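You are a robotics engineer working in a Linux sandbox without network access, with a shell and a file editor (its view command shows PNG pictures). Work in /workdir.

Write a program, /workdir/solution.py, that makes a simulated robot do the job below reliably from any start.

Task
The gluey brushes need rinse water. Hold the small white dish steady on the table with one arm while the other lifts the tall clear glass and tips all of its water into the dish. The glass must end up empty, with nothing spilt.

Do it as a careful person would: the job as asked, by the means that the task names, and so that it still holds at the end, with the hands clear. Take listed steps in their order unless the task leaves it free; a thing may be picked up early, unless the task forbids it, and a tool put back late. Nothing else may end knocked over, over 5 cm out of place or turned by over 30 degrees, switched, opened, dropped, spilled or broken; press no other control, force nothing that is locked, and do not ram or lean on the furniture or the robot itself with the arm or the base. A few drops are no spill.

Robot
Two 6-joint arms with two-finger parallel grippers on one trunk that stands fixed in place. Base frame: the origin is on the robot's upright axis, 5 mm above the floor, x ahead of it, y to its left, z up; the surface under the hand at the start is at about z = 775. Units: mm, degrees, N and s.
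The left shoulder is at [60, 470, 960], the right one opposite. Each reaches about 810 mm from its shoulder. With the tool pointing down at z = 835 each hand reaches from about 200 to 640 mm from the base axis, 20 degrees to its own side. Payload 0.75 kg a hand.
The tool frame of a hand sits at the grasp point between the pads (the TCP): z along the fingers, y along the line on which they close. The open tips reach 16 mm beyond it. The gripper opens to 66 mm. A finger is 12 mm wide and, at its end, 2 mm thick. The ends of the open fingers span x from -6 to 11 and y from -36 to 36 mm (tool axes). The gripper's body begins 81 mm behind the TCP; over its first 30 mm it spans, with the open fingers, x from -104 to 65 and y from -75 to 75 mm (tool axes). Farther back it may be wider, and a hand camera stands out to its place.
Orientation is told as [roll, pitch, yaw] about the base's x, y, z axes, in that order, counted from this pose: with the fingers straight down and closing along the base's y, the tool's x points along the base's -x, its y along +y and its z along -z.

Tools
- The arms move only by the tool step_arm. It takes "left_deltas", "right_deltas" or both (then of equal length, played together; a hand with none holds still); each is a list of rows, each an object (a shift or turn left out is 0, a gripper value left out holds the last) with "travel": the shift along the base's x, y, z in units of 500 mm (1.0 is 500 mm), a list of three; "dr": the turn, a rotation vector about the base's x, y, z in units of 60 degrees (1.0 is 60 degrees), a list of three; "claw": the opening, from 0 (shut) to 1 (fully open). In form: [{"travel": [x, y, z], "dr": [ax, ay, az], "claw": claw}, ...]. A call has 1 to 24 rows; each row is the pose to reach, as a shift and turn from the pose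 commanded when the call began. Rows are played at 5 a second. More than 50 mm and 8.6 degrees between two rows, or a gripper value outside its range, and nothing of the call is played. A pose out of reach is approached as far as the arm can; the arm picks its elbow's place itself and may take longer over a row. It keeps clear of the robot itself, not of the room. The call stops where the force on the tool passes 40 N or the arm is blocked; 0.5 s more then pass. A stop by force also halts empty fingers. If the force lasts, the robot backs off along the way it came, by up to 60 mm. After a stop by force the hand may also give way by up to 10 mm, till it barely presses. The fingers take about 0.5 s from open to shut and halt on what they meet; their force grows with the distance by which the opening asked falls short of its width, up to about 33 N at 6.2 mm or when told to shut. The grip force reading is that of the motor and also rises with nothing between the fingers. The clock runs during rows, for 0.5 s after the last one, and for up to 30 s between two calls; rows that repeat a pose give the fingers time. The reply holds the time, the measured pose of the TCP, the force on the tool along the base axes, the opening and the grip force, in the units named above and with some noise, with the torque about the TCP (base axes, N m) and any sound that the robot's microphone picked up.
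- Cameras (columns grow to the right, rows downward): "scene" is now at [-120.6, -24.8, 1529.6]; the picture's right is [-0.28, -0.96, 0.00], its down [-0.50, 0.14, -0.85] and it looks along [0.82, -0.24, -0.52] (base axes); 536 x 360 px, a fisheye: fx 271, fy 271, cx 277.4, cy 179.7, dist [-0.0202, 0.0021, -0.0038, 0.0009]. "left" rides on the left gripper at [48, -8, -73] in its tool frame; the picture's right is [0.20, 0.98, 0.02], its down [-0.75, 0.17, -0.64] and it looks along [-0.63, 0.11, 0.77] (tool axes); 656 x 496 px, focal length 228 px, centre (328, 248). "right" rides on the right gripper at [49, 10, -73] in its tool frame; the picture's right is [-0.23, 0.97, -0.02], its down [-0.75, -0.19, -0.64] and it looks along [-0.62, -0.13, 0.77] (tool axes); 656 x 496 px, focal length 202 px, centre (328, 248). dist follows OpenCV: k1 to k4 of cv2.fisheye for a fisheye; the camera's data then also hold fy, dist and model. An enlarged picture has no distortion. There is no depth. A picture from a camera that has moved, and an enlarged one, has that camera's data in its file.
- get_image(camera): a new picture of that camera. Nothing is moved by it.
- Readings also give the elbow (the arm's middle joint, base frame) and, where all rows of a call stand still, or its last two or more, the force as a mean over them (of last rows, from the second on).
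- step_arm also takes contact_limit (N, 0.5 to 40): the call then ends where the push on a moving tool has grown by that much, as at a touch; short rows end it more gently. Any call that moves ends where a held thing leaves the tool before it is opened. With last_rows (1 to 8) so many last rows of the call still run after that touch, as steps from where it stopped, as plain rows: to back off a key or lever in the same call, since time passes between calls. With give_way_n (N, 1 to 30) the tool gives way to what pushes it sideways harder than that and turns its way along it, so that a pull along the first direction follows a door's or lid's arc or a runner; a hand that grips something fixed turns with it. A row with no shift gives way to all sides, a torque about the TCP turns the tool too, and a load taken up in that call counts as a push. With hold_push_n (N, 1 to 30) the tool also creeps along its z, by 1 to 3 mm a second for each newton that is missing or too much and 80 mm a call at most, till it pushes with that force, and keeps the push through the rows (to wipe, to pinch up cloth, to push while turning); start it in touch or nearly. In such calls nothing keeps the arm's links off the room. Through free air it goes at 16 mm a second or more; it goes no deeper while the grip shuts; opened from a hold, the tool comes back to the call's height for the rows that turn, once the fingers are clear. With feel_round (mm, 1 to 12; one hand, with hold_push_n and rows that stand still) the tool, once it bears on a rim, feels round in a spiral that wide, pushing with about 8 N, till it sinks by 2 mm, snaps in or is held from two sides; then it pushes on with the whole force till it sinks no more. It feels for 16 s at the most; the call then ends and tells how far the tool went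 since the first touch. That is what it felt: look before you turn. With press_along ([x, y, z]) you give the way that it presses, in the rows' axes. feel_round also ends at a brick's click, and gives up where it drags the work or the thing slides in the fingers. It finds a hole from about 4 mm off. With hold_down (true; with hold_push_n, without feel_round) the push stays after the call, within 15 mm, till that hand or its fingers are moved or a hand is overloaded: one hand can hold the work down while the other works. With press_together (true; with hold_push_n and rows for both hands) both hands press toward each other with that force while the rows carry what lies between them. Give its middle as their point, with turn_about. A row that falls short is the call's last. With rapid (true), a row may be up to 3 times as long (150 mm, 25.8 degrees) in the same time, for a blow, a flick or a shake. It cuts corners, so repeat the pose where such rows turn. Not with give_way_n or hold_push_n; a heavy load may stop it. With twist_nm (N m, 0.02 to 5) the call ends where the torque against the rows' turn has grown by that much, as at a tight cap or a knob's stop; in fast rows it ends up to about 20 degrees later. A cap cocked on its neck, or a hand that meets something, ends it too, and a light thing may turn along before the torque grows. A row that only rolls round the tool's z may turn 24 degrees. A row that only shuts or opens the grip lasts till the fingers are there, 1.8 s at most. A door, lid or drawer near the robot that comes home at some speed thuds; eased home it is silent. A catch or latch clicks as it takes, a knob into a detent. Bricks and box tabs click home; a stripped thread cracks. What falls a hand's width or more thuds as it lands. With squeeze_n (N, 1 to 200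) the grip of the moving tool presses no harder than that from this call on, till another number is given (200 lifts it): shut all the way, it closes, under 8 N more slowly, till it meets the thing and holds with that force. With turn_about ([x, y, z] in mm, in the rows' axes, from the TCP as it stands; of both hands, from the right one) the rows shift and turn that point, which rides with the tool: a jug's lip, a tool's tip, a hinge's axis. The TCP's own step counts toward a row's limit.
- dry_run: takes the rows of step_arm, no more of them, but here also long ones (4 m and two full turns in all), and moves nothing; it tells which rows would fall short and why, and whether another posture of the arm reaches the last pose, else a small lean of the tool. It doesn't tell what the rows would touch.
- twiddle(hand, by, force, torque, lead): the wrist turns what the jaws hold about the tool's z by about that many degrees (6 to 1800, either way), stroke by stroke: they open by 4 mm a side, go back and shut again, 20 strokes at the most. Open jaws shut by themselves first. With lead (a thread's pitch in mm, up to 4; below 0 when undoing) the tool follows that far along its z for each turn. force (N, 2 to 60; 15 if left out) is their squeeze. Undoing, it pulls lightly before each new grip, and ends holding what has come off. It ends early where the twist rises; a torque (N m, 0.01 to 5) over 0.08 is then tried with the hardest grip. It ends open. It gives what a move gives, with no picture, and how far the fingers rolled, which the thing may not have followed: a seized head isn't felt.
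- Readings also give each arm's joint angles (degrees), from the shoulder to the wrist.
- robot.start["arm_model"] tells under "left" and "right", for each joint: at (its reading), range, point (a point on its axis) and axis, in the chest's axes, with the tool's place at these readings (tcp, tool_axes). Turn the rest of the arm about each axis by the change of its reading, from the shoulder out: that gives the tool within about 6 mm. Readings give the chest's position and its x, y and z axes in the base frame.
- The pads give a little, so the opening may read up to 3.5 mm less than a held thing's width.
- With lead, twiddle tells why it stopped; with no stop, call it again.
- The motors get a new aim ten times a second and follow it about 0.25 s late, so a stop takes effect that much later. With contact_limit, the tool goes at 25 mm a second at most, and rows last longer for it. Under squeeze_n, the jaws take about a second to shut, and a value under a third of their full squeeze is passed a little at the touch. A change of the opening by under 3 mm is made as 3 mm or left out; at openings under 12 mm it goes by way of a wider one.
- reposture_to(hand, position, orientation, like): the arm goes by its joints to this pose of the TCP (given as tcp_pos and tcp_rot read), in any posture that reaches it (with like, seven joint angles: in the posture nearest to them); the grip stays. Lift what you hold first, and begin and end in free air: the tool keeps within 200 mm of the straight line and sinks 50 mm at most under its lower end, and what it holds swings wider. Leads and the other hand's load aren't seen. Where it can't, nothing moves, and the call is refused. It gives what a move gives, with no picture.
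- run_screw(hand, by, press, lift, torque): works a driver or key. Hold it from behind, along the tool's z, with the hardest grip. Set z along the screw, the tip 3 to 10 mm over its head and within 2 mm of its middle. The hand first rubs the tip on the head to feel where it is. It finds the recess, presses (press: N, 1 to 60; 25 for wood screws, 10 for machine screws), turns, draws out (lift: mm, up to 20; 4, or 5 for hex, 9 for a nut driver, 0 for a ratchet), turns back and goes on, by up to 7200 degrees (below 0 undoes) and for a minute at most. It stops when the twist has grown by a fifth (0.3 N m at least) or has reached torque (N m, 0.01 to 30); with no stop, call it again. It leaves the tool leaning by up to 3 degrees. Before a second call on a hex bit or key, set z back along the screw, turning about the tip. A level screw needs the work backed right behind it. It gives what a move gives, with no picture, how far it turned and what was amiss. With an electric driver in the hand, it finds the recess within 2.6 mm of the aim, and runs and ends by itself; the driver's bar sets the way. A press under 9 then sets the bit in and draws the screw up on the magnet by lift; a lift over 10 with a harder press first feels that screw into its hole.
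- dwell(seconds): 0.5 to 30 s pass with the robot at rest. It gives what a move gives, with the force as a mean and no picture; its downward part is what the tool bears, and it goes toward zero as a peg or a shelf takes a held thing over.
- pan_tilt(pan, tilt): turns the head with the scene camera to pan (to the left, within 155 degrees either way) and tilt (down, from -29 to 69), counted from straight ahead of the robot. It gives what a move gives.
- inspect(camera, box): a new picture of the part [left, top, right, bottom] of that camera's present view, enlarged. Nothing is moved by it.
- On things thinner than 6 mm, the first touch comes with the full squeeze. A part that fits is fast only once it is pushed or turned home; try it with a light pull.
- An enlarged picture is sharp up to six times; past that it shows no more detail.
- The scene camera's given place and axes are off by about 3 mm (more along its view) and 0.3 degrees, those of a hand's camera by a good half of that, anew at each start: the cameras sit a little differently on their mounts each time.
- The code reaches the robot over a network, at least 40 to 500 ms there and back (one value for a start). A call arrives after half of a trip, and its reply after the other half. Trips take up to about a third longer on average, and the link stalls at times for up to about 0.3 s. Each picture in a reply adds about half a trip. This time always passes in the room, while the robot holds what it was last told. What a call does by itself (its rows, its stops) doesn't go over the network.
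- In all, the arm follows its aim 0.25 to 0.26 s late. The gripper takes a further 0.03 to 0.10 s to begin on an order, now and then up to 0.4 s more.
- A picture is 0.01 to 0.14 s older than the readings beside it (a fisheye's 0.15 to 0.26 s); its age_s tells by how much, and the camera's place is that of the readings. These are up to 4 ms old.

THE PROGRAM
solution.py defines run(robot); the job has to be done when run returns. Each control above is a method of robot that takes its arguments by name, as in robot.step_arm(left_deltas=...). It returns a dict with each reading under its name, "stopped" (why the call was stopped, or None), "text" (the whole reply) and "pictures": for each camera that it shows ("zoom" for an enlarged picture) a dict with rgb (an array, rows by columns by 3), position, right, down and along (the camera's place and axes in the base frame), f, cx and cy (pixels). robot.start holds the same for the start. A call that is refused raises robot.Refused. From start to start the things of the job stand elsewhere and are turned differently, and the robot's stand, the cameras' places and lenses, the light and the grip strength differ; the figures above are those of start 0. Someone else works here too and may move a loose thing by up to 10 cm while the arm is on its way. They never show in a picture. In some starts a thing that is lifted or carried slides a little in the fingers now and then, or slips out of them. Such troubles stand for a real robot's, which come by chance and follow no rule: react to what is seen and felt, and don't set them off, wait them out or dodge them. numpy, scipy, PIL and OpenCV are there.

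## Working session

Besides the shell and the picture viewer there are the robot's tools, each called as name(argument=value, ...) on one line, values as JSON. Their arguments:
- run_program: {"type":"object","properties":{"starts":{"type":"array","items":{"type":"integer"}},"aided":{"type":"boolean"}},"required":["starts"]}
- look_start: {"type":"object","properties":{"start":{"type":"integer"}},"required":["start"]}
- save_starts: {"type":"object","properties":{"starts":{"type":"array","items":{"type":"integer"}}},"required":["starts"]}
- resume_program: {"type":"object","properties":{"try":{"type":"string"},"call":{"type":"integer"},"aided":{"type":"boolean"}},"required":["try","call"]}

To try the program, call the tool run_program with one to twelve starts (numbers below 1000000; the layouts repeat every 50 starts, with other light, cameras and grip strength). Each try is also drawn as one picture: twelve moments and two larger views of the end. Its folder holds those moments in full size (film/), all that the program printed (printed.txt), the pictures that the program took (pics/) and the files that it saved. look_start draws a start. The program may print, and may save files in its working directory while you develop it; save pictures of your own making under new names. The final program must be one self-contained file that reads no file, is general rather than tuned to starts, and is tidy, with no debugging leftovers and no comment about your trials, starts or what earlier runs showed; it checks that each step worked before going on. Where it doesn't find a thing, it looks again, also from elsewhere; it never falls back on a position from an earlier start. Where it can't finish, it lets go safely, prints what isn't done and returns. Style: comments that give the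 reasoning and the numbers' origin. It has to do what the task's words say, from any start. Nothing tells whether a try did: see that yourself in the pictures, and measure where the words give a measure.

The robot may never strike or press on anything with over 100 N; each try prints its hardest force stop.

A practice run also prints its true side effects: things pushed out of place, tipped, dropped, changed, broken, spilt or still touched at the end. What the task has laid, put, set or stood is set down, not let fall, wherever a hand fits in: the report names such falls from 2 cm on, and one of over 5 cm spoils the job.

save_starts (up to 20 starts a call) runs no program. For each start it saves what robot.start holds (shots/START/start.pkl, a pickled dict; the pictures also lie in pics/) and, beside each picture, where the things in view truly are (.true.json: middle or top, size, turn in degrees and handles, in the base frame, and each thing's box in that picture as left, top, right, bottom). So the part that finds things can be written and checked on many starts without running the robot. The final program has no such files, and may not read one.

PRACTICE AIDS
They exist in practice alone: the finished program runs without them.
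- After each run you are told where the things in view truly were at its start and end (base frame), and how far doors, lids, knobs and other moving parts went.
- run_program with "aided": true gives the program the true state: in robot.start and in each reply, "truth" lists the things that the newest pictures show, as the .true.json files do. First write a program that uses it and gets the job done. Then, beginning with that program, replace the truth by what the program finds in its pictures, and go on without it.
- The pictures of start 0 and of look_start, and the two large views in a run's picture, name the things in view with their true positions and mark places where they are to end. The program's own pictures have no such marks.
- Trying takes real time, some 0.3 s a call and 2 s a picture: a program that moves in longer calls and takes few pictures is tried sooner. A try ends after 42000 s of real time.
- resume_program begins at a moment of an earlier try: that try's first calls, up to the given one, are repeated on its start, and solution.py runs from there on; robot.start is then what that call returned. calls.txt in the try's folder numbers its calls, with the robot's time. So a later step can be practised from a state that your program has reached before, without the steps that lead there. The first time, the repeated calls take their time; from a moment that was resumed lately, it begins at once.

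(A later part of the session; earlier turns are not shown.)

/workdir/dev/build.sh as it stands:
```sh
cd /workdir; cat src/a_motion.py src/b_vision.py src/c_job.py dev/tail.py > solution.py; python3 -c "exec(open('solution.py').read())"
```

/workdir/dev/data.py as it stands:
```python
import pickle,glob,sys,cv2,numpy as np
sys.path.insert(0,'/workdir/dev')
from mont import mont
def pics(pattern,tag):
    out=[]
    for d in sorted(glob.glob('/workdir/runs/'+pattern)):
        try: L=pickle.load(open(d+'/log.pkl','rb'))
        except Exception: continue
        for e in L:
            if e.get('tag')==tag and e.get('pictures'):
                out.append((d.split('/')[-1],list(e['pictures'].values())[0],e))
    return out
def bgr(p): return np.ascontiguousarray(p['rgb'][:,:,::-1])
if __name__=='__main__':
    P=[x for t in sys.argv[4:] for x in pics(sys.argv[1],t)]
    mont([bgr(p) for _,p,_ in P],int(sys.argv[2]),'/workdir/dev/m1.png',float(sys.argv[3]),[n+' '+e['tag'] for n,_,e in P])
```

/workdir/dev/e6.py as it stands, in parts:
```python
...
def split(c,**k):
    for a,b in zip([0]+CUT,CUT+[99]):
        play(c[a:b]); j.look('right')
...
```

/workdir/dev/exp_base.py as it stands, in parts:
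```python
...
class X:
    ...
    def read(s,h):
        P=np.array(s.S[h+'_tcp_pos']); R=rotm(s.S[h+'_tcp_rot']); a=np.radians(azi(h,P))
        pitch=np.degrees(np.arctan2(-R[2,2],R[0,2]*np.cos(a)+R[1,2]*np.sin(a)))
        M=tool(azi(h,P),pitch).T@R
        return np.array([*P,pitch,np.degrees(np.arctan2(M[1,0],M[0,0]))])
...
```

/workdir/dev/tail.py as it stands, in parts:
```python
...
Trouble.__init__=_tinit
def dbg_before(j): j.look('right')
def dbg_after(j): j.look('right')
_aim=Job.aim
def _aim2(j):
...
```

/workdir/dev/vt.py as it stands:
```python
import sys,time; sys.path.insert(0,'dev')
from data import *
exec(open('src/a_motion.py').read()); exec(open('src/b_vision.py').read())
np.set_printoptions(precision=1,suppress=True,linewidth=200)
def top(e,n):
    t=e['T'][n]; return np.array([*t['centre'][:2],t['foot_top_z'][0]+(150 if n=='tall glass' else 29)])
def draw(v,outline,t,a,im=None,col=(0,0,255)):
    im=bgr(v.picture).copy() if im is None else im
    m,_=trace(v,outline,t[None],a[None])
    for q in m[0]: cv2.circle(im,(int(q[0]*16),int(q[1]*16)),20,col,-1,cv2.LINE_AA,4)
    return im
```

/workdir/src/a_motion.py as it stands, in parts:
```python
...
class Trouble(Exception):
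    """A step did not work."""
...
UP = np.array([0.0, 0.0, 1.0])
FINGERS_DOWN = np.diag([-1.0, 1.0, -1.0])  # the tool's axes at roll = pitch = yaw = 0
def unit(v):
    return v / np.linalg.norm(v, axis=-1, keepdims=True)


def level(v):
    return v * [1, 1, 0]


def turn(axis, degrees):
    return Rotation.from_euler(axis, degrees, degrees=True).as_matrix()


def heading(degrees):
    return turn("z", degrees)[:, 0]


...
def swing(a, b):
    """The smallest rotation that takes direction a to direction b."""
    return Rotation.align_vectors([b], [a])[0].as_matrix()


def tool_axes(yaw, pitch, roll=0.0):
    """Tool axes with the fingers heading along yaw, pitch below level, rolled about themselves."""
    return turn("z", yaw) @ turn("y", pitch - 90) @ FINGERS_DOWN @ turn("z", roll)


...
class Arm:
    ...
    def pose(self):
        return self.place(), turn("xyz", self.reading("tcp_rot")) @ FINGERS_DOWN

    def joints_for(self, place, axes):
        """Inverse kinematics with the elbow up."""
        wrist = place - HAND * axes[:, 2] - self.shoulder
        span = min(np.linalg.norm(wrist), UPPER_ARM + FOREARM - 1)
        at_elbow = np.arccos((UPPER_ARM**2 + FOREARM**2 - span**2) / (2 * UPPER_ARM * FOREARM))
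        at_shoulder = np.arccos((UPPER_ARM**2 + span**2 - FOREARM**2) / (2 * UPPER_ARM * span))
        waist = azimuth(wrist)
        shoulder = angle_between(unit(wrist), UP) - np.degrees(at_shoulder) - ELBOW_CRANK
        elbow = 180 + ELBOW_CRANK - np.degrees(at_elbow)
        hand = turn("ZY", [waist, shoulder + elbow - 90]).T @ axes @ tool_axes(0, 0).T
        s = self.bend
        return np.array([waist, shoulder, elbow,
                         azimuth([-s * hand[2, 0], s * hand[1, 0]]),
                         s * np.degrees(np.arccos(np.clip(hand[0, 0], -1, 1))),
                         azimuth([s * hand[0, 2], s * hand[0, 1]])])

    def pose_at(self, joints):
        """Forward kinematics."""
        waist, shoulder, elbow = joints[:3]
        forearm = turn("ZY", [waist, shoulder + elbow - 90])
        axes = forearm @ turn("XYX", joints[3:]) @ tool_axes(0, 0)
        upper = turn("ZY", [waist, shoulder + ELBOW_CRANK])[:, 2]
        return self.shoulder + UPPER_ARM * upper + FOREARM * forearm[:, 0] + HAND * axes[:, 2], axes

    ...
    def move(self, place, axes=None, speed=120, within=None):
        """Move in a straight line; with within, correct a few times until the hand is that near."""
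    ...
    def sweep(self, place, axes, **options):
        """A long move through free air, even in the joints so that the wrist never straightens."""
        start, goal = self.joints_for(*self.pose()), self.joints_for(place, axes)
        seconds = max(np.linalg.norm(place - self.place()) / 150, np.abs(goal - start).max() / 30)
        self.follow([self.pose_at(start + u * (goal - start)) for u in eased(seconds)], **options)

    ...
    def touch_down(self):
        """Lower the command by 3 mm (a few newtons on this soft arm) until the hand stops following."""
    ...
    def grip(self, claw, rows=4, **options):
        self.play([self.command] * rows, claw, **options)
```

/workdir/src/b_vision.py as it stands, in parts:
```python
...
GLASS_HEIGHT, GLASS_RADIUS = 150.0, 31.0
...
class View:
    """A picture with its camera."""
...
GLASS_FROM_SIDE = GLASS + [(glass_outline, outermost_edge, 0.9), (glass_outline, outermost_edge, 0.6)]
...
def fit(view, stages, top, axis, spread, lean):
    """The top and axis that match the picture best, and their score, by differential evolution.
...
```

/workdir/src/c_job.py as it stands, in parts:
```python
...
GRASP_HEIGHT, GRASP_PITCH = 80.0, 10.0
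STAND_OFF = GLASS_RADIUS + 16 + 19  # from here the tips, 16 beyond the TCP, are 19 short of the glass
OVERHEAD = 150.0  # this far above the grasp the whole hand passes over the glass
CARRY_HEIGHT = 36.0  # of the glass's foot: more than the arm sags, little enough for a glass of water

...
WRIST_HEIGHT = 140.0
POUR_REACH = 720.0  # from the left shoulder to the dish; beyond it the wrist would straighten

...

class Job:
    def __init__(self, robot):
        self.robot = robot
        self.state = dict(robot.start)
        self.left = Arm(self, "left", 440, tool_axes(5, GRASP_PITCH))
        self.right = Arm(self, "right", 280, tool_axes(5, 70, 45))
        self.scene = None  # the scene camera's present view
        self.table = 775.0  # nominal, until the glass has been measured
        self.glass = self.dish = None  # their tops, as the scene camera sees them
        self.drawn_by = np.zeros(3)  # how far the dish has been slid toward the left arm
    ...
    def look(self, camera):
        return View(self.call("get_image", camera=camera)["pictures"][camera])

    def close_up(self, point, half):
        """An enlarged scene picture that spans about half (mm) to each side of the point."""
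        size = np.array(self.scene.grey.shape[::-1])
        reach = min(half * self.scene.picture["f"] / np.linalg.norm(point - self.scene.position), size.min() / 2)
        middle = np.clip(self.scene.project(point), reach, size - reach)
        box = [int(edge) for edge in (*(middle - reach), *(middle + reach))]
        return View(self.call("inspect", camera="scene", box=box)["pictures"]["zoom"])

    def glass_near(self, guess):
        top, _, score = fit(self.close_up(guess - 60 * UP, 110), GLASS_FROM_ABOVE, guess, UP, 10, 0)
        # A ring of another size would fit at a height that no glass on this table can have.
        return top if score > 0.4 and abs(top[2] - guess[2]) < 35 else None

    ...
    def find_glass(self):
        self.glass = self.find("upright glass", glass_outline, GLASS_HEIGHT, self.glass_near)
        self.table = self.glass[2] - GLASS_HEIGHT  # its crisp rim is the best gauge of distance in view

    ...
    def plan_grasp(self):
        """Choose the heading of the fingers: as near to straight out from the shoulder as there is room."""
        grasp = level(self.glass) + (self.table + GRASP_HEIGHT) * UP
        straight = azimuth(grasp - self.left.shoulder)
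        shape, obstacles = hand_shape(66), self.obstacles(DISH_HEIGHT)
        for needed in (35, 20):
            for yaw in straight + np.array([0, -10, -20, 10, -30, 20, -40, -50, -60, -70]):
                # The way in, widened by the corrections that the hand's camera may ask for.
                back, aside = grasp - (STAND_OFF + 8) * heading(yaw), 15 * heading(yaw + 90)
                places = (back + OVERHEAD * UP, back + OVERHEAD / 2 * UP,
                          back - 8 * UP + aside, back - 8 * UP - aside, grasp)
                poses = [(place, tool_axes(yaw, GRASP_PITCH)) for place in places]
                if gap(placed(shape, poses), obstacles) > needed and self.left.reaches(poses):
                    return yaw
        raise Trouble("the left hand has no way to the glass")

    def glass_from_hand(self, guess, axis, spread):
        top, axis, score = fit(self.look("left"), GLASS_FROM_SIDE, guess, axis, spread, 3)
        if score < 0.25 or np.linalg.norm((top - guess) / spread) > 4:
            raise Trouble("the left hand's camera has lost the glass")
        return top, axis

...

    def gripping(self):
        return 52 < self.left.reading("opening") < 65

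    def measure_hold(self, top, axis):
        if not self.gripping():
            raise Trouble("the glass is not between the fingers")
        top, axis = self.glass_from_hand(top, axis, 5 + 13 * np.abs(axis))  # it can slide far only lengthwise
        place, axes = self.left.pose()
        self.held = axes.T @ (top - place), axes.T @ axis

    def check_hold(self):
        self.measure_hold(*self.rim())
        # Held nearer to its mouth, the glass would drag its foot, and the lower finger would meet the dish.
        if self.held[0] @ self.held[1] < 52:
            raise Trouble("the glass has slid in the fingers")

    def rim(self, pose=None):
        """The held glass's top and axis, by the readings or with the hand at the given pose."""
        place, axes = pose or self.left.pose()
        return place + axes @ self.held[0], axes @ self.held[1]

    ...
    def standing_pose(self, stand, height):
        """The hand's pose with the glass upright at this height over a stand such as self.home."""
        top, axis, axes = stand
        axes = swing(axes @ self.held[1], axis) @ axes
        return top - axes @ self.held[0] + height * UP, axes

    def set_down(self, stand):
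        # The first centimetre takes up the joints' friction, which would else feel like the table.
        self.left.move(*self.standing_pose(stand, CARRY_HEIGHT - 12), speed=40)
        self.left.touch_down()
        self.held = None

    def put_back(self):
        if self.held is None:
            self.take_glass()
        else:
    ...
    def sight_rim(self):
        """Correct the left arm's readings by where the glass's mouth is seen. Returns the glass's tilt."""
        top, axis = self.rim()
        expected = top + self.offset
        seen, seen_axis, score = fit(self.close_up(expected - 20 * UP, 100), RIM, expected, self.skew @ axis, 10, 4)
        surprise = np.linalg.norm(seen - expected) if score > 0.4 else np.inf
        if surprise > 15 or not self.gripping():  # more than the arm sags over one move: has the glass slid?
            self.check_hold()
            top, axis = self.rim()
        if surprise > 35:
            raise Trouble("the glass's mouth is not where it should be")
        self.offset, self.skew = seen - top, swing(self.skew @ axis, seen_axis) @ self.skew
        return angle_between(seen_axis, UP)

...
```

View /workdir/dev/m1.png

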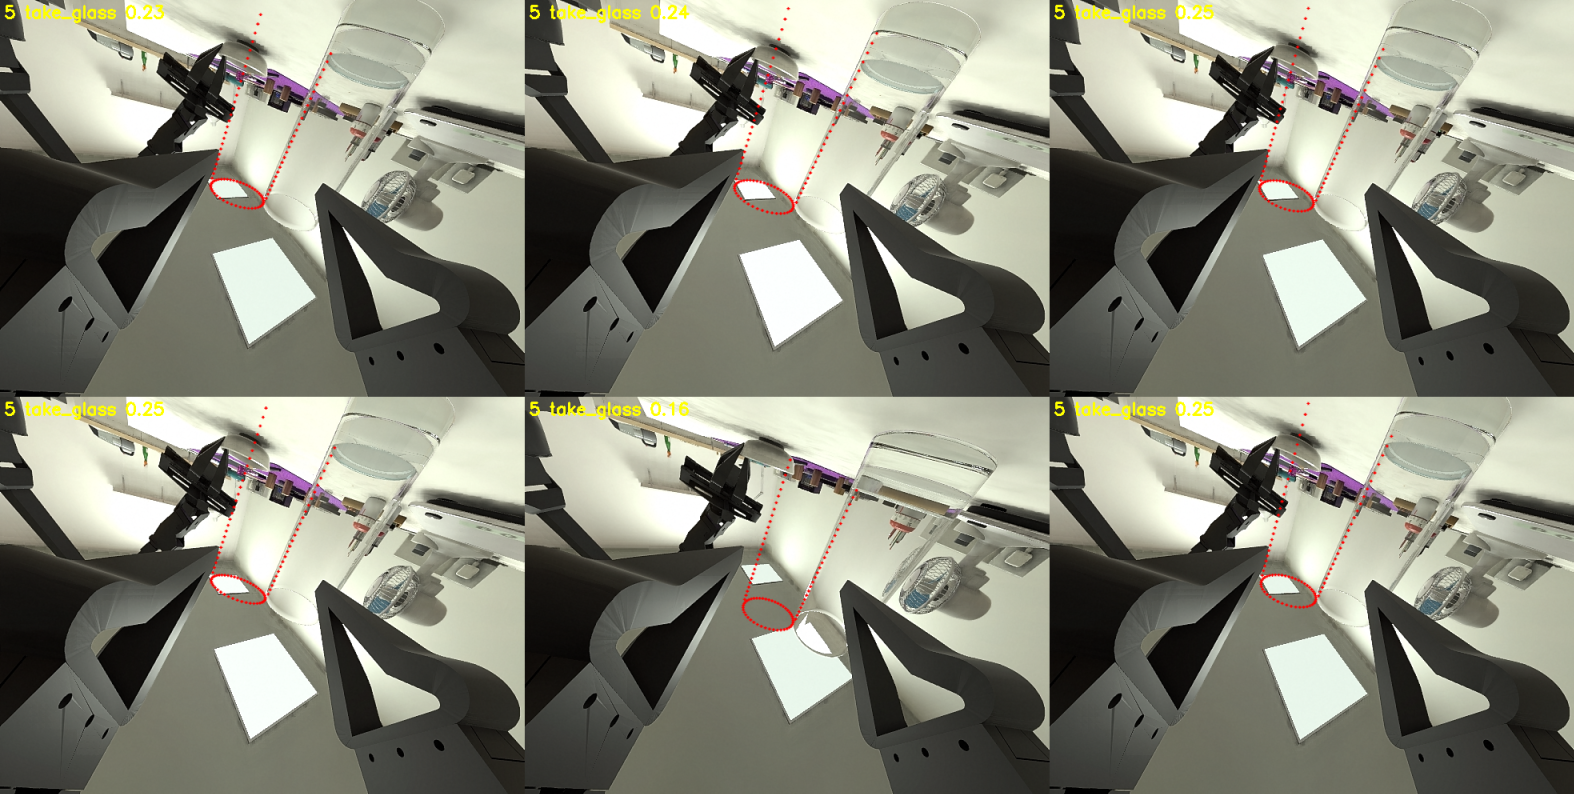

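```bash
cd /workdir && cat > dev/t1.py <<'E'
exec(open('/workdir/dev/vt.py').read())
for d in sorted(glob.glob('runs/029*')+glob.glob('runs/036*')+glob.glob('runs/020*')):
    E=[e for e in pickle.load(open(d+'/log.pkl','rb')) if e['call']=='fit' and e['kind']=='GLASS_FROM_SIDE']
    if not E: continue
    e=E[0]; s=e['state']; A=turn('xyz',s['left_tcp_rot'])@FINGERS_DOWN; v=View(e['picture']); g=e['guess']; o=d[5:]
    for dy in (0,40) if d.endswith('t5') else (0,):
        t,a,sc=fit(v,GLASS_FROM_SIDE,g[0]+dy*A[:,1],UP,12,3); o+=f" | {sc:.2f} {A.T@(t-g[0])} mid {A.T@(t-70*a-g[0]+70*UP)} lean {np.degrees(A.T@(a-UP))[1:]}"
    print(o,np.array(s['left_joint angles']))
E
python3 dev/t1.py
```

```text
020_start0 | 0.45 [-18.2 -17.8  -3.3] mid [-18.6 -15.8  -1. ] lean [-1.6 -1.8] [ 44.8  27.5   0.  145.7   0.3 -73.3  -0.4]
020_start12 | 0.33 [  0.2 -10.9   7.8] mid [ 0.5 -9.5  6.1] lean [-1.2  1.4] [ 46.4  29.3   0.  128.1  -0.3 -57.    0.2]
020_start19 | 0.43 [-1.1 11.9 -7. ] mid [-1.1 11.  -6.9] lean [ 0.7 -0.1] [ -17.1   25.4    0.   145.6 -112.5  -83.4    8.3]
020_start28 | 0.40 [ 7.2 -3.2  6.6] mid [7.4 0.5 5.2] lean [-3.   1.1] [ -8.2  26.3   0.  155.6 -77.6 -79.8  -2.1]
020_start38 | 0.40 [ 5.  26.4  5.3] mid [ 5.1 23.2  4.4] lean [2.6 0.8] [ 29.3  45.1   0.   92.3 -61.5 -53.7  37.2]
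020_start6 | 0.35 [9.7 3.9 9. ] mid [10.3 -3.4  0.4] lean [5.9 7. ] [ 34.2  23.    0.  154.8 -49.7 -78.7   1.8]
029_start1 | 0.50 [ 7.3  8.3 -6.8] mid [ 7.3 10.7 -6.8] lean [-2. -0.] [ 38.8  25.1   0.  146.3   0.  -71.5  -0.1]
029_start10 | 0.42 [ 5.8  0.1 11.1] mid [6.2 1.1 8.7] lean [-0.9  1.9] [ 44.3  23.3   0.  155.7 -24.9 -79.2   0.3]
029_start16 | 0.40 [ 0.9  2.4 17.9] mid [ 1.4  5.7 13.9] lean [-2.7  3.3] [ 34.7  21.5   0.  159.    0.  -80.7  -0.2]
029_start18 | 0.47 [ 1.2 11.5 -5. ] mid [ 1.4 10.7 -6.5] lean [0.7 1.3] [ 45.2  23.    0.  148.9  -0.2 -72.1   0.5]
029_start25 | 0.42 [-10.5 -18.5   2.5] mid [-10.3 -19.    1.9] lean [0.4 0.5] [ 43.2  27.2   0.  137.8  -0.4 -64.7   0.3]
029_start29 | 0.45 [ 2.  12.7 -4.9] mid [ 1.9 13.4 -4.3] lean [-0.6 -0.5] [ 44.3  22.5   0.  152.2   0.3 -74.8  -0.5]
029_start3 | 0.33 [  1.6 -30.1  22. ] mid [  2.6 -27.6   6.9] lean [-2.1 12.4] [ 45.8  31.    0.  125.8   0.6 -56.6  -0.3]
029_start5 | 0.23 [  3.  -12.   21.3] mid [ 2.2 -7.5 24.4] lean [-3.7 -2.6] | 0.44 [14.2 44.9  1.1] mid [14.7 45.5 -2. ] lean [-0.5  2.6] [ 49.6  24.1   0.  145.6   0.3 -69.8  -0.2]
036_start10 | 0.47 [10.  -0.6  5.5] mid [10.2  0.   4.5] lean [-0.5  0.8] [ 44.7  23.2   0.  155.7 -25.1 -79.1   0.3]
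036_start16 | 0.43 [ 5.2  2.3 13.1] mid [5.9 5.5 7.7] lean [-2.7  4.4] [ 34.7  21.8   0.  158.8  -0.2 -80.5   0.3]
036_start18 | 0.48 [ 2.8 11.4 -6.2] mid [ 2.9 10.5 -7.1] lean [0.7 0.8] [ 44.9  21.9   0.  148.9  -0.6 -70.2   0.3]
036_start2 | 0.46 [15.6 31.1 14.9] mid [15.9 24.5 10.3] lean [5.3 3.7] [ 47.2  24.1   0.  146.   -0.4 -69.7  -0.3]
036_start4 | 0.49 [15.4 13.4  3.8] mid [15.4 13.8  3.6] lean [-0.3  0.1] [ 46.7  28.1   0.  125.3   0.6 -53.2   0.3]
036_start7 | 0.52 [4.7 1.7 0.6] mid [4.7 3.3 0.6] lean [-1.3 -0. ] [ 39.2  23.9   0.  156.5 -25.3 -80.6  -0.1]
```

```bash
cd /workdir && cat > dev/t2.py <<'E'
exec(open('/workdir/dev/vt.py').read())
seen=set()
for d in sorted(glob.glob('runs/0*'))[::-1]:
    n=d.split('start')[1]
    if n in seen: continue
    try: L=pickle.load(open(d+'/log.pkl','rb')); E=[e for e in L if e.get('call')=='fit' and 'dish_from_hand' in e.get('tag','')]
    except Exception: continue
    if not E: continue
    seen.add(n); e=E[0]; t,a,sc=e['result'][:3]; g=e['guess'][0]; T=top(e,'small dish')
    r=unit(level(T-[60,-470,960])); B=np.array([r,np.cross(UP,r),UP])
    print(d[5:],f'{sc:.2f}',B@(t-g),'true',B@(t-T),np.degrees(B@a)[:2])
E
python3 dev/t2.py;  python3 dev/log.py 029_start3 take_glass,put_back,free_left | grep -v glass_near | cut -c1-150 | grep -v touch_down
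```

```text
029_start5 0.60 [ 3.1 -8.1 -3.8] true [-2.7 -4.4 -3.1] [-2.2  2.4]
029_start3 0.63 [ -5.5  14.3 -11.2] true [ -3.5  11.1 -10.4] [-1.7  0.9]
029_start29 0.60 [ 4.  -0.5 -3.3] true [-0.8 -1.2 -1.6] [-1.3  1.4]
029_start25 0.38 [ 27.6 -20.8  -5.1] true [  1.5 -72.2  -4.6] [-8.  -3.4]
029_start18 0.68 [-3.2  8.6 -5.1] true [-5.5  3.  -4.4] [-0.4  2.7]
029_start16 0.06 [-17.7  26.5 -26.8] true [ 28.9  90.7 -26.3] [2.2 0.5]
029_start10 0.52 [ 6.2 -3.4 -5.8] true [ 1.8  2.7 -1. ] [-5.6  0.3]
029_start1 0.46 [ -0.1  10.6 -15.8] true [-4.5  8.5 -6.3] [-1.3  0. ]
020_start6 0.54 [ 4.   8.2 -9.2] true [-2.6  8.6 -9.4] [-1.5  0.2]
020_start38 0.52 [-3.5 -5.4 -3. ] true [ 0.  -1.1 -8.7] [-2.1  2.1]
020_start28 0.55 [ 1.  -5.   8.7] true [ 2.8 -2.1 10.2] [-3.1 -1.1]
020_start19 0.63 [-0.9 -5.5  3.6] true [-0.2 -2.8  2.6] [ 1.8 -1.2]
020_start12 0.23 [ 21.4 -41.5  -0.3] true [57.7 13.6  3.6] [-17.3 -10.5]
020_start0 0.57 [ 0.9 -4.5 -1. ] true [ 1.   0.9 -3.7] [-2.6  2.3]
010_start2 0.16 [  8.6 -30.6  10.4] true [ 97.9 -35.2  11.5] [ 1.4 -4.9]
26 32s take_glass/sweep miss [-1 0 5] lag [0.3 -0.1 0.9] F [-10 11 1] 65.9 0.0 L[467 55] z781 t0
28 34s take_glass/move miss [-5 0 -6] lag [-0.1 -0.1 0.2] F [3 -2 7] 65.9 0.2 L[467 55] z781 t0
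30 36s take_glass/move miss [-0 -1 -1] lag [-0.7 0.1 0.7] F [-7 7 9] 65.9 0.1 L[467 55] z781 t0
31 36s take_glass/glass_from_hand FIT 0.33 [465 16 926] d [-6.3 -36.4 -5.5] tilt 12.6 inhand[-65.5 -29.1 76.3][-2.0 2.3] L[467 55] z781 t0
32 38s take_glass/move miss [-1 -0 -1] lag [0.0 2.1 0.7] F [-1 4 -11] 65.9 0.0 L[467 55] z781 t0
33 38s take_glass/glass_from_hand FIT 0.35 [462 23 925] d [-2.9 7.0 -1.0] tilt 7.9 inhand[-75.3 3.5 47.7][-0.7 -15.1] L[467 55] z781 t0
34 40s take_glass/move miss [6 2 2] lag [0.2 0.1 -0.3] F [2 -4 6] 65.9 0.0 L[467 55] z781 t0
35 40s take_glass/glass_from_hand FIT 0.38 [456 25 922] d [-6.1 1.4 -3.0] tilt 7.8 inhand[-70.3 -9.9 47.9][-0.2 -9.7] L[467 55] z781 t0
36 42s take_glass/move miss [1 -0 0] lag [0.4 0.2 -0.4] F [4 -3 6] 65.9 0.1 L[467 55] z781 t0
37 42s take_glass/glass_from_hand FIT 0.49 [449 28 918] d [-7.1 3.1 -4.3] tilt 5.5 inhand[-70.6 -3.6 47.5][-0.7 -12.9] L[467 55] z781 t0
38 44s take_glass/move miss [-2 -1 -0] lag [0.3 0.1 -0.3] F [3 -4 6] 65.9 0.2 L[467 55] z781 t0
39 44s take_glass/glass_from_hand FIT 0.52 [447 28 916] d [-1.9 -0.1 -1.7] tilt 4.3 inhand[-76.2 1.1 53.4][0.3 -11.6] L[467 55] z781 t0
40 48s take_glass/move miss [-1 -0 0] lag [0.1 0.1 0.8] F [-9 9 6] 65.9 0.1 L[475 40] z781 t0
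41 50s take_glass/grip [447.8 33.2 846.6] F [-5 9 6] 60.2 33.1 L[474 38] z781 t0
42 50s measure_hold/glass_from_hand FIT 0.45 [457 11 921] d [10.8 -16.8 4.8] tilt 5.4 inhand[-78.0 -4.1 4.0][-0.6 -10.3] L[474 38] z781 t0
43 52s take_glass/move miss [-2 -1 -13] lag [0.0 3.6 -0.6] F [9 -12 -16] 60.2 32.6 L[472 36] z803 t1
44 53s take_glass/move miss [-2 1 1] lag [0.1 3.2 -0.1] F [11 -13 -14] 60.2 33.3 L[472 39] z818 t0
45 53s measure_hold/glass_from_hand FIT 0.33 [459 11 963] d [3.3 -0.5 5.5] tilt 6.2 inhand[-83.9 -1.7 5.3][0.6 -9.0] L[472 39] z818 t0
63 84s put_back/roll_by miss [-0 -1 2] lag [-0.0 3.6 -0.1] F [12 -19 -15] 60.2 33.0 L[461 -84] z795 t63
64 88s put_back/roll_by miss [-2 -1 -1] lag [-0.0 0.9 0.1] F [4 -5 3] 60.2 32.9 L[462 -84] z803 t7
65 88s measure_hold/glass_from_hand FIT 0.33 [450 -100 951] d [-0.8 1.0 -1.9] tilt 2.3 inhand[-84.4 0.1 7.2][1.4 -8.3] L[462 -84] z803 t7
66 91s put_back/carry miss [3 -2 5] lag [0.2 3.5 -0.5] F [10 -13 -14] 60.2 33.0 L[475 37] z815 t4
67 91s measure_hold/glass_from_hand FIT 0.37 [455 13 957] d [-5.7 2.0 -5.1] tilt 4.6 inhand[-78.6 -3.0 2.8][0.1 -10.9] L[475 37] z815 t4
68 93s set_down/move miss [0 1 1] lag [0.1 3.3 0.5] F [-2 3 -14] 60.2 33.0 L[474 39] z805 t1
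70 96s free_left/grip [447.9 32.9 875.8] F [2 -1 -9] 65.9 0.1 L[473 37] z781 t0
71 99s free_left/move miss [1 -0 11] lag [0.0 2.1 -0.4] F [9 -10 -9] 65.9 0.0 L[473 37] z781 t0
72 101s withdraw/move miss [-1 0 1] lag [0.0 1.9 0.6] F [-1 1 -11] 65.9 0.1 L[473 37] z781 t0
73 106s withdraw/sweep miss [-0 -2 -0] lag [-0.2 2.1 0.1] F [12 -1 -4] 65.9 0.0 L[473 37] z781 t0
```

```bash
cd /workdir && cp -r src dev/src_v2 && python3 - <<'E'
s=open('src/c_job.py').read()
def rep(a,b):
    global s
    assert s.count(a)==1,a
    s=s.replace(a,b)
rep("POUR_REACH = 720.0  # from the left shoulder to the dish; beyond it the wrist would straighten",
"""# From the left shoulder to the dish. Near full stretch the wrist straightens and the shoulder has no
# torque left to lift the glass, so the pour stays within five sixths of the arm's 810 mm.
POUR_REACH = 675.0""")
rep("""STAND_OFF = GLASS_RADIUS + 16 + 19  # from here the tips, 16 beyond the TCP, are 19 short of the glass
""","""STAND_OFF = GLASS_RADIUS + 16 + 19  # from here the tips, 16 beyond the TCP, are 19 short of the glass
LAST_LOOK = 38.0  # from here they flank it, still with a centimetre of play on either side
""")
rep("15 * heading(yaw + 90)","25 * heading(yaw + 90)")
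a=s.index("    def glass_from_hand"); b=s.index("    def gripping")
s=s[:a]+'''    def glass_from_hand(self, guess, axis, spread, sideways=(0,)):
        """The best of the fits that start from the guess, shifted toward one finger by each of sideways."""
        view, across = self.look("left"), self.left.pose()[1][:, 1]
        fits = [(*fit(view, GLASS_FROM_SIDE, start, axis, spread, 3), start)
                for start in guess + np.outer(sideways, across)]
        top, axis, score, start = max(fits, key=lambda found: found[2])
        if score < 0.25 or np.linalg.norm((top - start) / spread) > 4:
            raise Trouble("the left hand's camera has lost the glass")
        return top, axis

    def approach_glass(self):
        """Bring the open fingers down and line them up on the glass. Returns its top and axis as they read."""
        arm = self.left
        self.find_glass()
        yaw = self.plan_grasp()
        planned = tool_axes(yaw, GRASP_PITCH)
        stand_off = grasp_point(self.glass, UP) - STAND_OFF * heading(yaw)
        arm.sweep(stand_off + OVERHEAD * UP, planned, claw=1)
        for height in (85, 15):  # someone may move the glass, so look before each part of the way down
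            seen = self.glass_near(self.glass)
            if seen is None or np.linalg.norm(seen - self.glass) > 12:
                raise Trouble("the glass is not where it was")
            arm.move(stand_off + height * UP, planned)
        # Six degrees of error at this reach put the level hand up to 5 cm to either side.
        top, axis = self.glass_from_hand(self.glass, UP, 12, sideways=(-45, -22, 0, 22, 45))
        distance = STAND_OFF
        for _ in range(6):
            skew = swing(UP, axis)
            arm.move(grasp_point(top, axis) - distance * skew @ heading(yaw) + 3 * UP, skew @ planned, speed=60)
            top, axis = self.glass_from_hand(top, axis, 5)
            place, axes = arm.pose()
            aside = abs((grasp_point(top, axis) - place) @ axes[:, 1])
            if distance == LAST_LOOK and aside < 2:  # the open fingers clear the glass by 2 mm a side
                break
            distance = LAST_LOOK if aside < 7 else STAND_OFF
        if aside > 7:
            raise Trouble("the left hand could not be lined up on the glass")
        return top, axis

    def take_glass(self):
        arm = self.left
        top, axis = self.approach_glass()
        axes = arm.pose()[1]
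        # A pad that brushes the glass drags it along. Closing centres it, so that the next go gets round it.
        for _ in range(3):
            arm.move(grasp_point(top, axis), axes, speed=30)
            arm.grip(0, squeeze_n=200)
            top, axis = self.glass_from_hand(top, axis, 7)
            if (grasp_point(top, axis) - arm.place()) @ axes[:, 2] < 7 and self.gripping():
                break
            arm.grip(1)
        self.measure_hold(top, axis)
        top, axis = self.rim()
        self.offset, self.skew = self.glass - top, swing(axis, UP)
        self.home = self.home or (top, axis, axes)
        arm.move(arm.place() + CARRY_HEIGHT * UP, axes, speed=50, within=8)
        self.check_hold()

'''+s[b:]
rep('''class Job:
''','''def grasp_point(top, axis):
    return top - (GLASS_HEIGHT - GRASP_HEIGHT) * axis


class Job:
''')
rep("grasp = level(self.glass) + (self.table + GRASP_HEIGHT) * UP","grasp = grasp_point(self.glass, UP)")
rep('''        # The first centimetre takes up the joints' friction, which would else feel like the table.
        self.left.move(*self.standing_pose(stand, CARRY_HEIGHT - 12), speed=40)
        self.left.touch_down()
''','''        self.left.move(*self.standing_pose(stand, CARRY_HEIGHT - 12), speed=40)
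        # A sticking joint feels like the table too. But while the arm bears the glass it hangs below its
        # command, so the glass stands only once the hand is held up to that.
        self.left.touch_down()
        while self.left.sag() > 0:
            self.left.touch_down()
''')
rep("self.skew @ axis, 10, 4)","self.skew @ axis, 12, 4)")
rep("if surprise > 35:","if surprise > 50:")
open('src/c_job.py','w').write(s)
s=open('src/a_motion.py').read()
rep('''    def joints_for(self''','''    def sag(self):
        return self.pose_at(self.command)[0][2] - self.place()[2]

    def joints_for(self''')
open('src/a_motion.py','w').write(s)
s=open('dev/tail.py').read()
rep("""def dbg_before(j): j.look('right')
def dbg_after(j): j.look('right')
""","""def wet(j):
    j.close_up(j.dish-29*UP,170); j.look('right')
def dbg_before(j): wet(j)
def dbg_after(j): wet(j)
""")
open('dev/tail.py','w').write(s)
E
sh dev/build.sh
```

```text
(no output)
```

run_program(starts=[5,3,16,10,2], aided=true)

```text
start 5: the program ran to its end; ended at 146 s after 114 calls; force stops 0; side effects: none; picture: runs/037_start5/film.png
truly, at the start (base frame, mm): tall glass middle [383.0, 96.0, 861.0], turned -56.0 degrees; small dish middle [428.0, -181.0, 801.0], turned -155.0 degrees; soft mop brush middle [578.0, -313.0, 794.0], turned -4.0 degrees; jar lid middle [698.0, -181.0, 809.0], turned -70.0 degrees; ring stamp middle [670.0, -380.0, 810.0], turned -113.0 degrees; dial middle [668.0, 10.0, 834.0], turned to 0.0 degrees (shut 0.0, open 355.0); heart stamp middle [714.0, -336.0, 810.0], turned -62.0 degrees
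truly, at the end (base frame, mm): tall glass middle [389.0, 94.0, 861.0], turned -55.0 degrees; small dish middle [387.0, -119.0, 801.0], turned -153.0 degrees; soft mop brush middle [578.0, -313.0, 794.0], turned -4.0 degrees; ring stamp middle [670.0, -380.0, 810.0], turned -113.0 degrees; kitchen scale middle [633.0, 169.0, 795.0], turned -91.0 degrees
truly, parts that move: dial turns from 0 (shut) to 355 (open) degrees: 0 at the start, 0 to 0 on the way, 0 at the end; kitchen scale tare button slides from 0 (shut) to 2 (open) mm: -0 at the start, -0 to -0 on the way, -0 at the end
Trying again: the dish is not where it was.
Done: the glass stands empty, its water is in the dish.

start 3: the program ran to its end; ended at 161 s after 116 calls; force stops 0; side effects: none; picture: runs/037_start3/film.png
truly, at the start (base frame, mm): tall glass middle [467.0, 55.0, 856.0], turned 107.0 degrees; small dish middle [375.0, -135.0, 796.0], turned 120.0 degrees; soft mop brush middle [550.0, -203.0, 789.0], turned -4.0 degrees; ring stamp middle [607.0, -275.0, 806.0], turned -94.0 degrees; heart stamp middle [633.0, -155.0, 806.0], turned -71.0 degrees; jar lid middle [663.0, -74.0, 804.0], turned -93.0 degrees
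truly, at the end (base frame, mm): tall glass middle [468.0, 45.0, 856.0], turned 92.0 degrees; small dish middle [417.0, -173.0, 796.0], turned 116.0 degrees; kitchen scale middle [602.0, 269.0, 790.0], turned -85.0 degrees; soft mop brush middle [550.0, -203.0, 789.0], turned -4.0 degrees; ring stamp middle [607.0, -275.0, 806.0], turned -94.0 degrees; magenta flake jar middle [650.0, -519.0, 798.0], turned -88.0 degrees
truly, parts that move: kitchen scale tare button slides from 0 (shut) to 2 (open) mm: -0 at the start, -0 to -0 on the way, -0 at the end; dial turns from 0 (shut) to 355 (open) degrees: 0 at the start, 0 to 0 on the way, 0 at the end
Trying again: the dish is not where it was.
Done: the glass stands empty, its water is in the dish.

start 16: the program ran to its end; ended at 234 s after 143 calls; force stops 0; side effects: none; picture: runs/037_start16/film.png
truly, at the start (base frame, mm): tall glass middle [413.0, 225.0, 863.0], turned 29.0 degrees; small dish middle [345.0, -260.0, 803.0], turned -178.0 degrees; kitchen scale tare button middle [531.0, 160.0, 807.0], slid to -0.0 (shut 0.0, open 2.0); soft mop brush middle [538.0, -264.0, 796.0], turned -11.0 degrees
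truly, at the end (base frame, mm): tall glass middle [412.0, 229.0, 863.0], turned 8.0 degrees; small dish middle [345.0, -258.0, 803.0], turned -177.0 degrees; soft mop brush middle [538.0, -264.0, 796.0], turned -11.0 degrees; magenta flake jar middle [599.0, -589.0, 805.0], turned -95.0 degrees; ring stamp middle [639.0, -306.0, 812.0], turned -58.0 degrees; kitchen scale middle [625.0, 201.0, 797.0], turned -99.0 degrees; large black card middle [606.0, -689.0, 791.0], its own corners [[498.0, -546.0, 791.0], [498.0, -832.0, 791.0], [714.0, -832.0, 791.0], [714.0, -546.0, 791.0]], 100% lying open; paper sheet middle [629.0, -661.0, 790.0], its own corners [[519.0, -523.0, 790.0], [523.0, -802.0, 790.0], [739.0, -799.0, 790.0], [735.0, -519.0, 790.0]], 100% lying open
truly, parts that move: kitchen scale tare button slides from 0 (shut) to 2 (open) mm: -0 at the start, -0 to -0 on the way, -0 at the end; dial turns from 0 (shut) to 355 (open) degrees: 0 at the start, 0 to 0 on the way, 0 at the end
Trying again: the glass has slid in the fingers.
Done: the glass stands empty, its water is in the dish.

start 10: the program ran to its end; ended at 135 s after 117 calls; force stops 0; side effects: none; picture: runs/037_start10/film.png
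truly, at the start (base frame, mm): tall glass middle [285.0, 96.0, 854.0], turned -72.0 degrees; small dish middle [424.0, -199.0, 794.0], turned 27.0 degrees; kitchen scale tare button middle [520.0, 180.0, 798.0], slid to -0.0 (shut 0.0, open 2.0); soft mop brush middle [521.0, -215.0, 787.0], turned -5.0 degrees; heart stamp middle [597.0, -159.0, 803.0], turned -66.0 degrees; ring stamp middle [635.0, -275.0, 803.0], turned -63.0 degrees; kitchen scale middle [590.0, 255.0, 788.0], turned -76.0 degrees; star stamp middle [675.0, -230.0, 803.0], turned -134.0 degrees; jar lid middle [636.0, -69.0, 802.0], turned -57.0 degrees; dial middle [698.0, 118.0, 827.0], turned to 0.0 degrees (shut 0.0, open 355.0); kitchen timer middle [698.0, 118.0, 796.0], turned -38.0 degrees
truly, at the end (base frame, mm): tall glass middle [281.0, 89.0, 854.0], turned -78.0 degrees; small dish middle [409.0, -111.0, 794.0], turned 29.0 degrees; kitchen scale middle [590.0, 255.0, 788.0], turned -76.0 degrees; soft mop brush middle [521.0, -215.0, 787.0], turned -5.0 degrees; ring stamp middle [635.0, -275.0, 803.0], turned -63.0 degrees; large black card middle [637.0, -629.0, 782.0], its own corners [[514.0, -499.0, 782.0], [546.0, -783.0, 781.0], [761.0, -759.0, 782.0], [729.0, -475.0, 782.0]], 100% lying open; paper sheet middle [657.0, -598.0, 781.0], its own corners [[532.0, -473.0, 781.0], [568.0, -751.0, 781.0], [782.0, -723.0, 781.0], [746.0, -446.0, 781.0]], 100% lying open
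truly, parts that move: kitchen scale tare button slides from 0 (shut) to 2 (open) mm: -0 at the start, -0 to -0 on the way, -0 at the end; dial turns from 0 (shut) to 355 (open) degrees: 0 at the start, 0 to 0 on the way, 0 at the end
Trying again: the dish is not where it was.
Done: the glass stands empty, its water is in the dish.

start 2: the program ran to its end; ended at 164 s after 137 calls; force stops 0; side effects: none; picture: runs/037_start2/film.png
truly, at the start (base frame, mm): tall glass middle [394.0, 107.0, 857.0], turned 48.0 degrees; small dish middle [444.0, -87.0, 797.0], turned -167.0 degrees; soft mop brush middle [632.0, -247.0, 790.0], turned -165.0 degrees; heart stamp middle [684.0, -193.0, 807.0], turned -50.0 degrees
truly, at the end (base frame, mm): tall glass middle [397.0, 106.0, 857.0], turned 78.0 degrees; small dish middle [442.0, -83.0, 797.0], turned -163.0 degrees; kitchen scale middle [707.0, 234.0, 791.0], turned -99.0 degrees; soft mop brush middle [632.0, -247.0, 790.0], turned -165.0 degrees
truly, parts that move: kitchen scale tare button slides from 0 (shut) to 2 (open) mm: -0 at the start, -0 to -0 on the way, -0 at the end; dial turns from 0 (shut) to 355 (open) degrees: 0 at the start, 0 to 0 on the way, 0 at the end
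Trying again: the glass has slid in the fingers.
Done: the glass stands empty, its water is in the dish.
```

```bash
cd /workdir && cat > dev/gl.py <<'E'
import pickle,sys,glob,numpy as np
from scipy.spatial.transform import Rotation as Rot
for d in sorted(glob.glob('runs/'+sys.argv[1])):
    print(d); last=None
    for e in pickle.load(open(d+'/log.pkl','rb')):
        s=e['state']; g=e['T'].get('tall glass')
        if e['call']=='trouble': print('  TROUBLE',e['text'])
        if not g: continue
        tag=[t for t in e['tag'].split('/') if t in('approach_glass','take_glass','carry','aim','put_back','set_down','free_left')]
        tag=tag[-1][:5] if tag else ''
        T=f"{g['centre'][0]:.0f},{g['centre'][1]:.0f} z{g['foot_top_z'][0]:.0f} y{g['yaw']:.0f} t{g['tilt']} o{s['left_opening']} hy{s['left_tcp_rot'][2]:.0f}"
        A=Rot.from_euler('xyz',s['left_tcp_rot'],degrees=True).as_matrix()@np.diag([-1,1,-1]); T=T.split(' hy')[0]+f" h{np.degrees(np.arctan2(A[1,2],A[0,2])):.0f}"
        if e['call']=='fit' and e['kind']=='GLASS_FROM_SIDE' and np.max(e['guess'][2])!=12:
            t,a,sc=e['result']; p=A.T@(t-s['left_tcp_pos']); a=A.T@a; m=p-a*p[0]/a[0]
            print(f"  {s['time']:.0f} {tag} {sc:.2f} [{p[0]:.0f} {m[1]:.1f} {m[2]:.0f}]",T)
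        elif e['call']=='step_arm' and tag in('free_',) and 'withdraw' not in e['tag']: print(f"  {s['time']:.0f}",e['tag'].split('/')[-1],T)
E
python3 dev/gl.py '037_start2'; python3 dev/gl.py '037_start16';  python3 dev/gl.py '037_start3' | head -12
```

```text
runs/037_start2
  34 appro 0.52 [-81 4.2 69] 394,107 z782 y48 t0 o66.0 h-48
  36 appro 0.44 [-74 -2.9 41] 394,107 z782 y48 t0 o66.0 h-48
  38 appro 0.48 [-73 -1.5 39] 394,107 z782 y48 t0 o66.0 h-49
  42 take_ 0.49 [-66 -0.0 -2] 393,107 z782 y47 t0 o57.9 h-49
  42 take_ 0.51 [-66 -0.0 -2] 393,107 z782 y47 t0 o57.9 h-49
  46 take_ 0.50 [-66 0.0 -2] 391,107 z816 y48 t0 o57.9 h-49
  49 carry 0.41 [-32 -0.4 -16] 449,50 z782 y44 t3 o56.1 h-47
  TROUBLE ('the glass has slid in the fingers',)
  51 move 458,40 z807 y44 t4 o56.1 h-47
  52 move 456,37 z815 y44 t1 o56.1 h-47
  64 grip 454,41 z782 y44 t0 o66.0 h-47
  66 move 447,51 z782 y68 t0 o66.0 h-47
  84 appro 0.51 [-84 3.4 73] 447,51 z782 y68 t0 o66.0 h-48
  86 appro 0.45 [-76 -2.5 39] 447,51 z782 y68 t0 o66.0 h-48
  88 appro 0.46 [-75 -0.7 39] 447,51 z782 y68 t0 o66.0 h-49
  92 take_ 0.51 [-65 -0.5 -2] 448,51 z782 y68 t0 o58.1 h-49
  92 take_ 0.51 [-65 -0.6 -2] 448,51 z782 y68 t0 o58.1 h-49
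  96 take_ 0.52 [-65 -0.3 -2] 446,50 z816 y68 t0 o58.1 h-49
  99 carry 0.54 [-62 0.0 -6] 521,-30 z807 y75 t12 o57.0 h-46
  124 put_b 0.51 [-62 -0.0 -8] 513,-43 z826 y77 t14 o57.0 h-47
  126 carry 0.48 [-57 -0.5 -9] 483,61 z823 y82 t7 o57.0 h-44
  129 carry 0.48 [-51 -0.5 -9] 393,108 z810 y77 t1 o57.0 h-49
  145 grip 398,105 z782 y77 t0 o66.0 h-49
  148 move 397,106 z782 y78 t0 o66.0 h-48
runs/037_start16
  52 appro 0.46 [-80 2.7 68] 413,225 z788 y29 t0 o65.9 h-35
  54 appro 0.43 [-73 1.9 41] 413,225 z788 y29 t0 o65.9 h-35
  60 take_ 0.48 [-70 -0.8 -2] 414,226 z788 y29 t0 o59.0 h-34
  60 take_ 0.47 [-70 -0.9 -2] 414,226 z788 y29 t0 o59.0 h-34
  64 take_ 0.46 [-71 -0.3 -2] 413,225 z818 y29 t1 o59.0 h-35
  68 carry 0.43 [-41 -0.6 -11] 433,128 z788 y7 t0 o58.0 h-43
  TROUBLE ('the glass has slid in the fingers',)
  71 move 440,125 z820 y7 t1 o58.0 h-43
  73 move 441,124 z823 y7 t0 o58.0 h-43
  91 grip 442,122 z788 y7 t0 o65.9 h-43
  94 move 442,122 z788 y7 t0 o65.9 h-43
  116 appro 0.50 [-72 -3.1 65] 442,122 z788 y7 t0 o65.9 h-41
  119 appro 0.50 [-73 -3.1 40] 442,122 z788 y7 t0 o65.9 h-41
  121 appro 0.49 [-77 -0.8 39] 442,122 z788 y7 t0 o65.9 h-42
  127 take_ 0.45 [-68 -0.8 -2] 441,121 z788 y5 t0 o59.4 h-42
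  127 take_ 0.45 [-70 -0.8 -2] 441,121 z788 y5 t0 o59.4 h-42
  132 take_ 0.45 [-71 -0.6 -2] 439,121 z822 y4 t1 o59.0 h-42
  136 carry 0.48 [-69 -0.3 -3] 444,12 z815 y-5 t2 o58.3 h-50
  140 carry 0.51 [-68 -0.4 -4] 428,-107 z820 y-12 t5 o58.3 h-57
  172 put_b 0.50 [-67 -0.4 -6] 424,-105 z826 y-14 t7 o58.0 h-57
  176 carry 0.45 [-66 -0.6 -6] 443,13 z831 y-6 t6 o58.0 h-49
  180 carry 0.44 [-68 -0.4 -6] 441,123 z828 y0 t2 o58.0 h-43
  183 carry 0.46 [-67 -0.2 -6] 415,225 z827 y8 t0 o58.0 h-35
  202 grip 412,229 z788 y8 t0 o65.9 h-35
  205 move 412,229 z788 y8 t0 o65.9 h-35
runs/037_start3
  TROUBLE ('the dish is not where it was',)
  59 appro 0.51 [-83 -4.8 71] 467,55 z781 y107 t0 o65.9 h-44
  61 appro 0.47 [-72 0.9 43] 467,55 z781 y107 t0 o65.9 h-45
  66 take_ 0.41 [-77 -2.4 9] 469,46 z781 y96 t0 o61.0 h-44
  72 take_ 0.42 [-69 -3.6 -0] 469,42 z781 y92 t1 o60.5 h-44
  72 take_ 0.43 [-69 -3.6 -0] 469,42 z781 y92 t1 o60.5 h-44
  76 take_ 0.40 [-68 -3.4 -0] 467,40 z818 y91 t1 o60.5 h-45
  79 carry 0.43 [-65 -3.6 -1] 521,15 z808 y92 t4 o60.5 h-45
  82 carry 0.43 [-66 -3.9 -1] 502,-81 z816 y83 t10 o60.5 h-53
  82 aim 0.44 [-65 -3.9 -1] 502,-81 z816 y83 t10 o60.5 h-53
  112 put_b 0.43 [-63 -3.4 -1] 495,-48 z810 y84 t10 o60.5 h-52
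```

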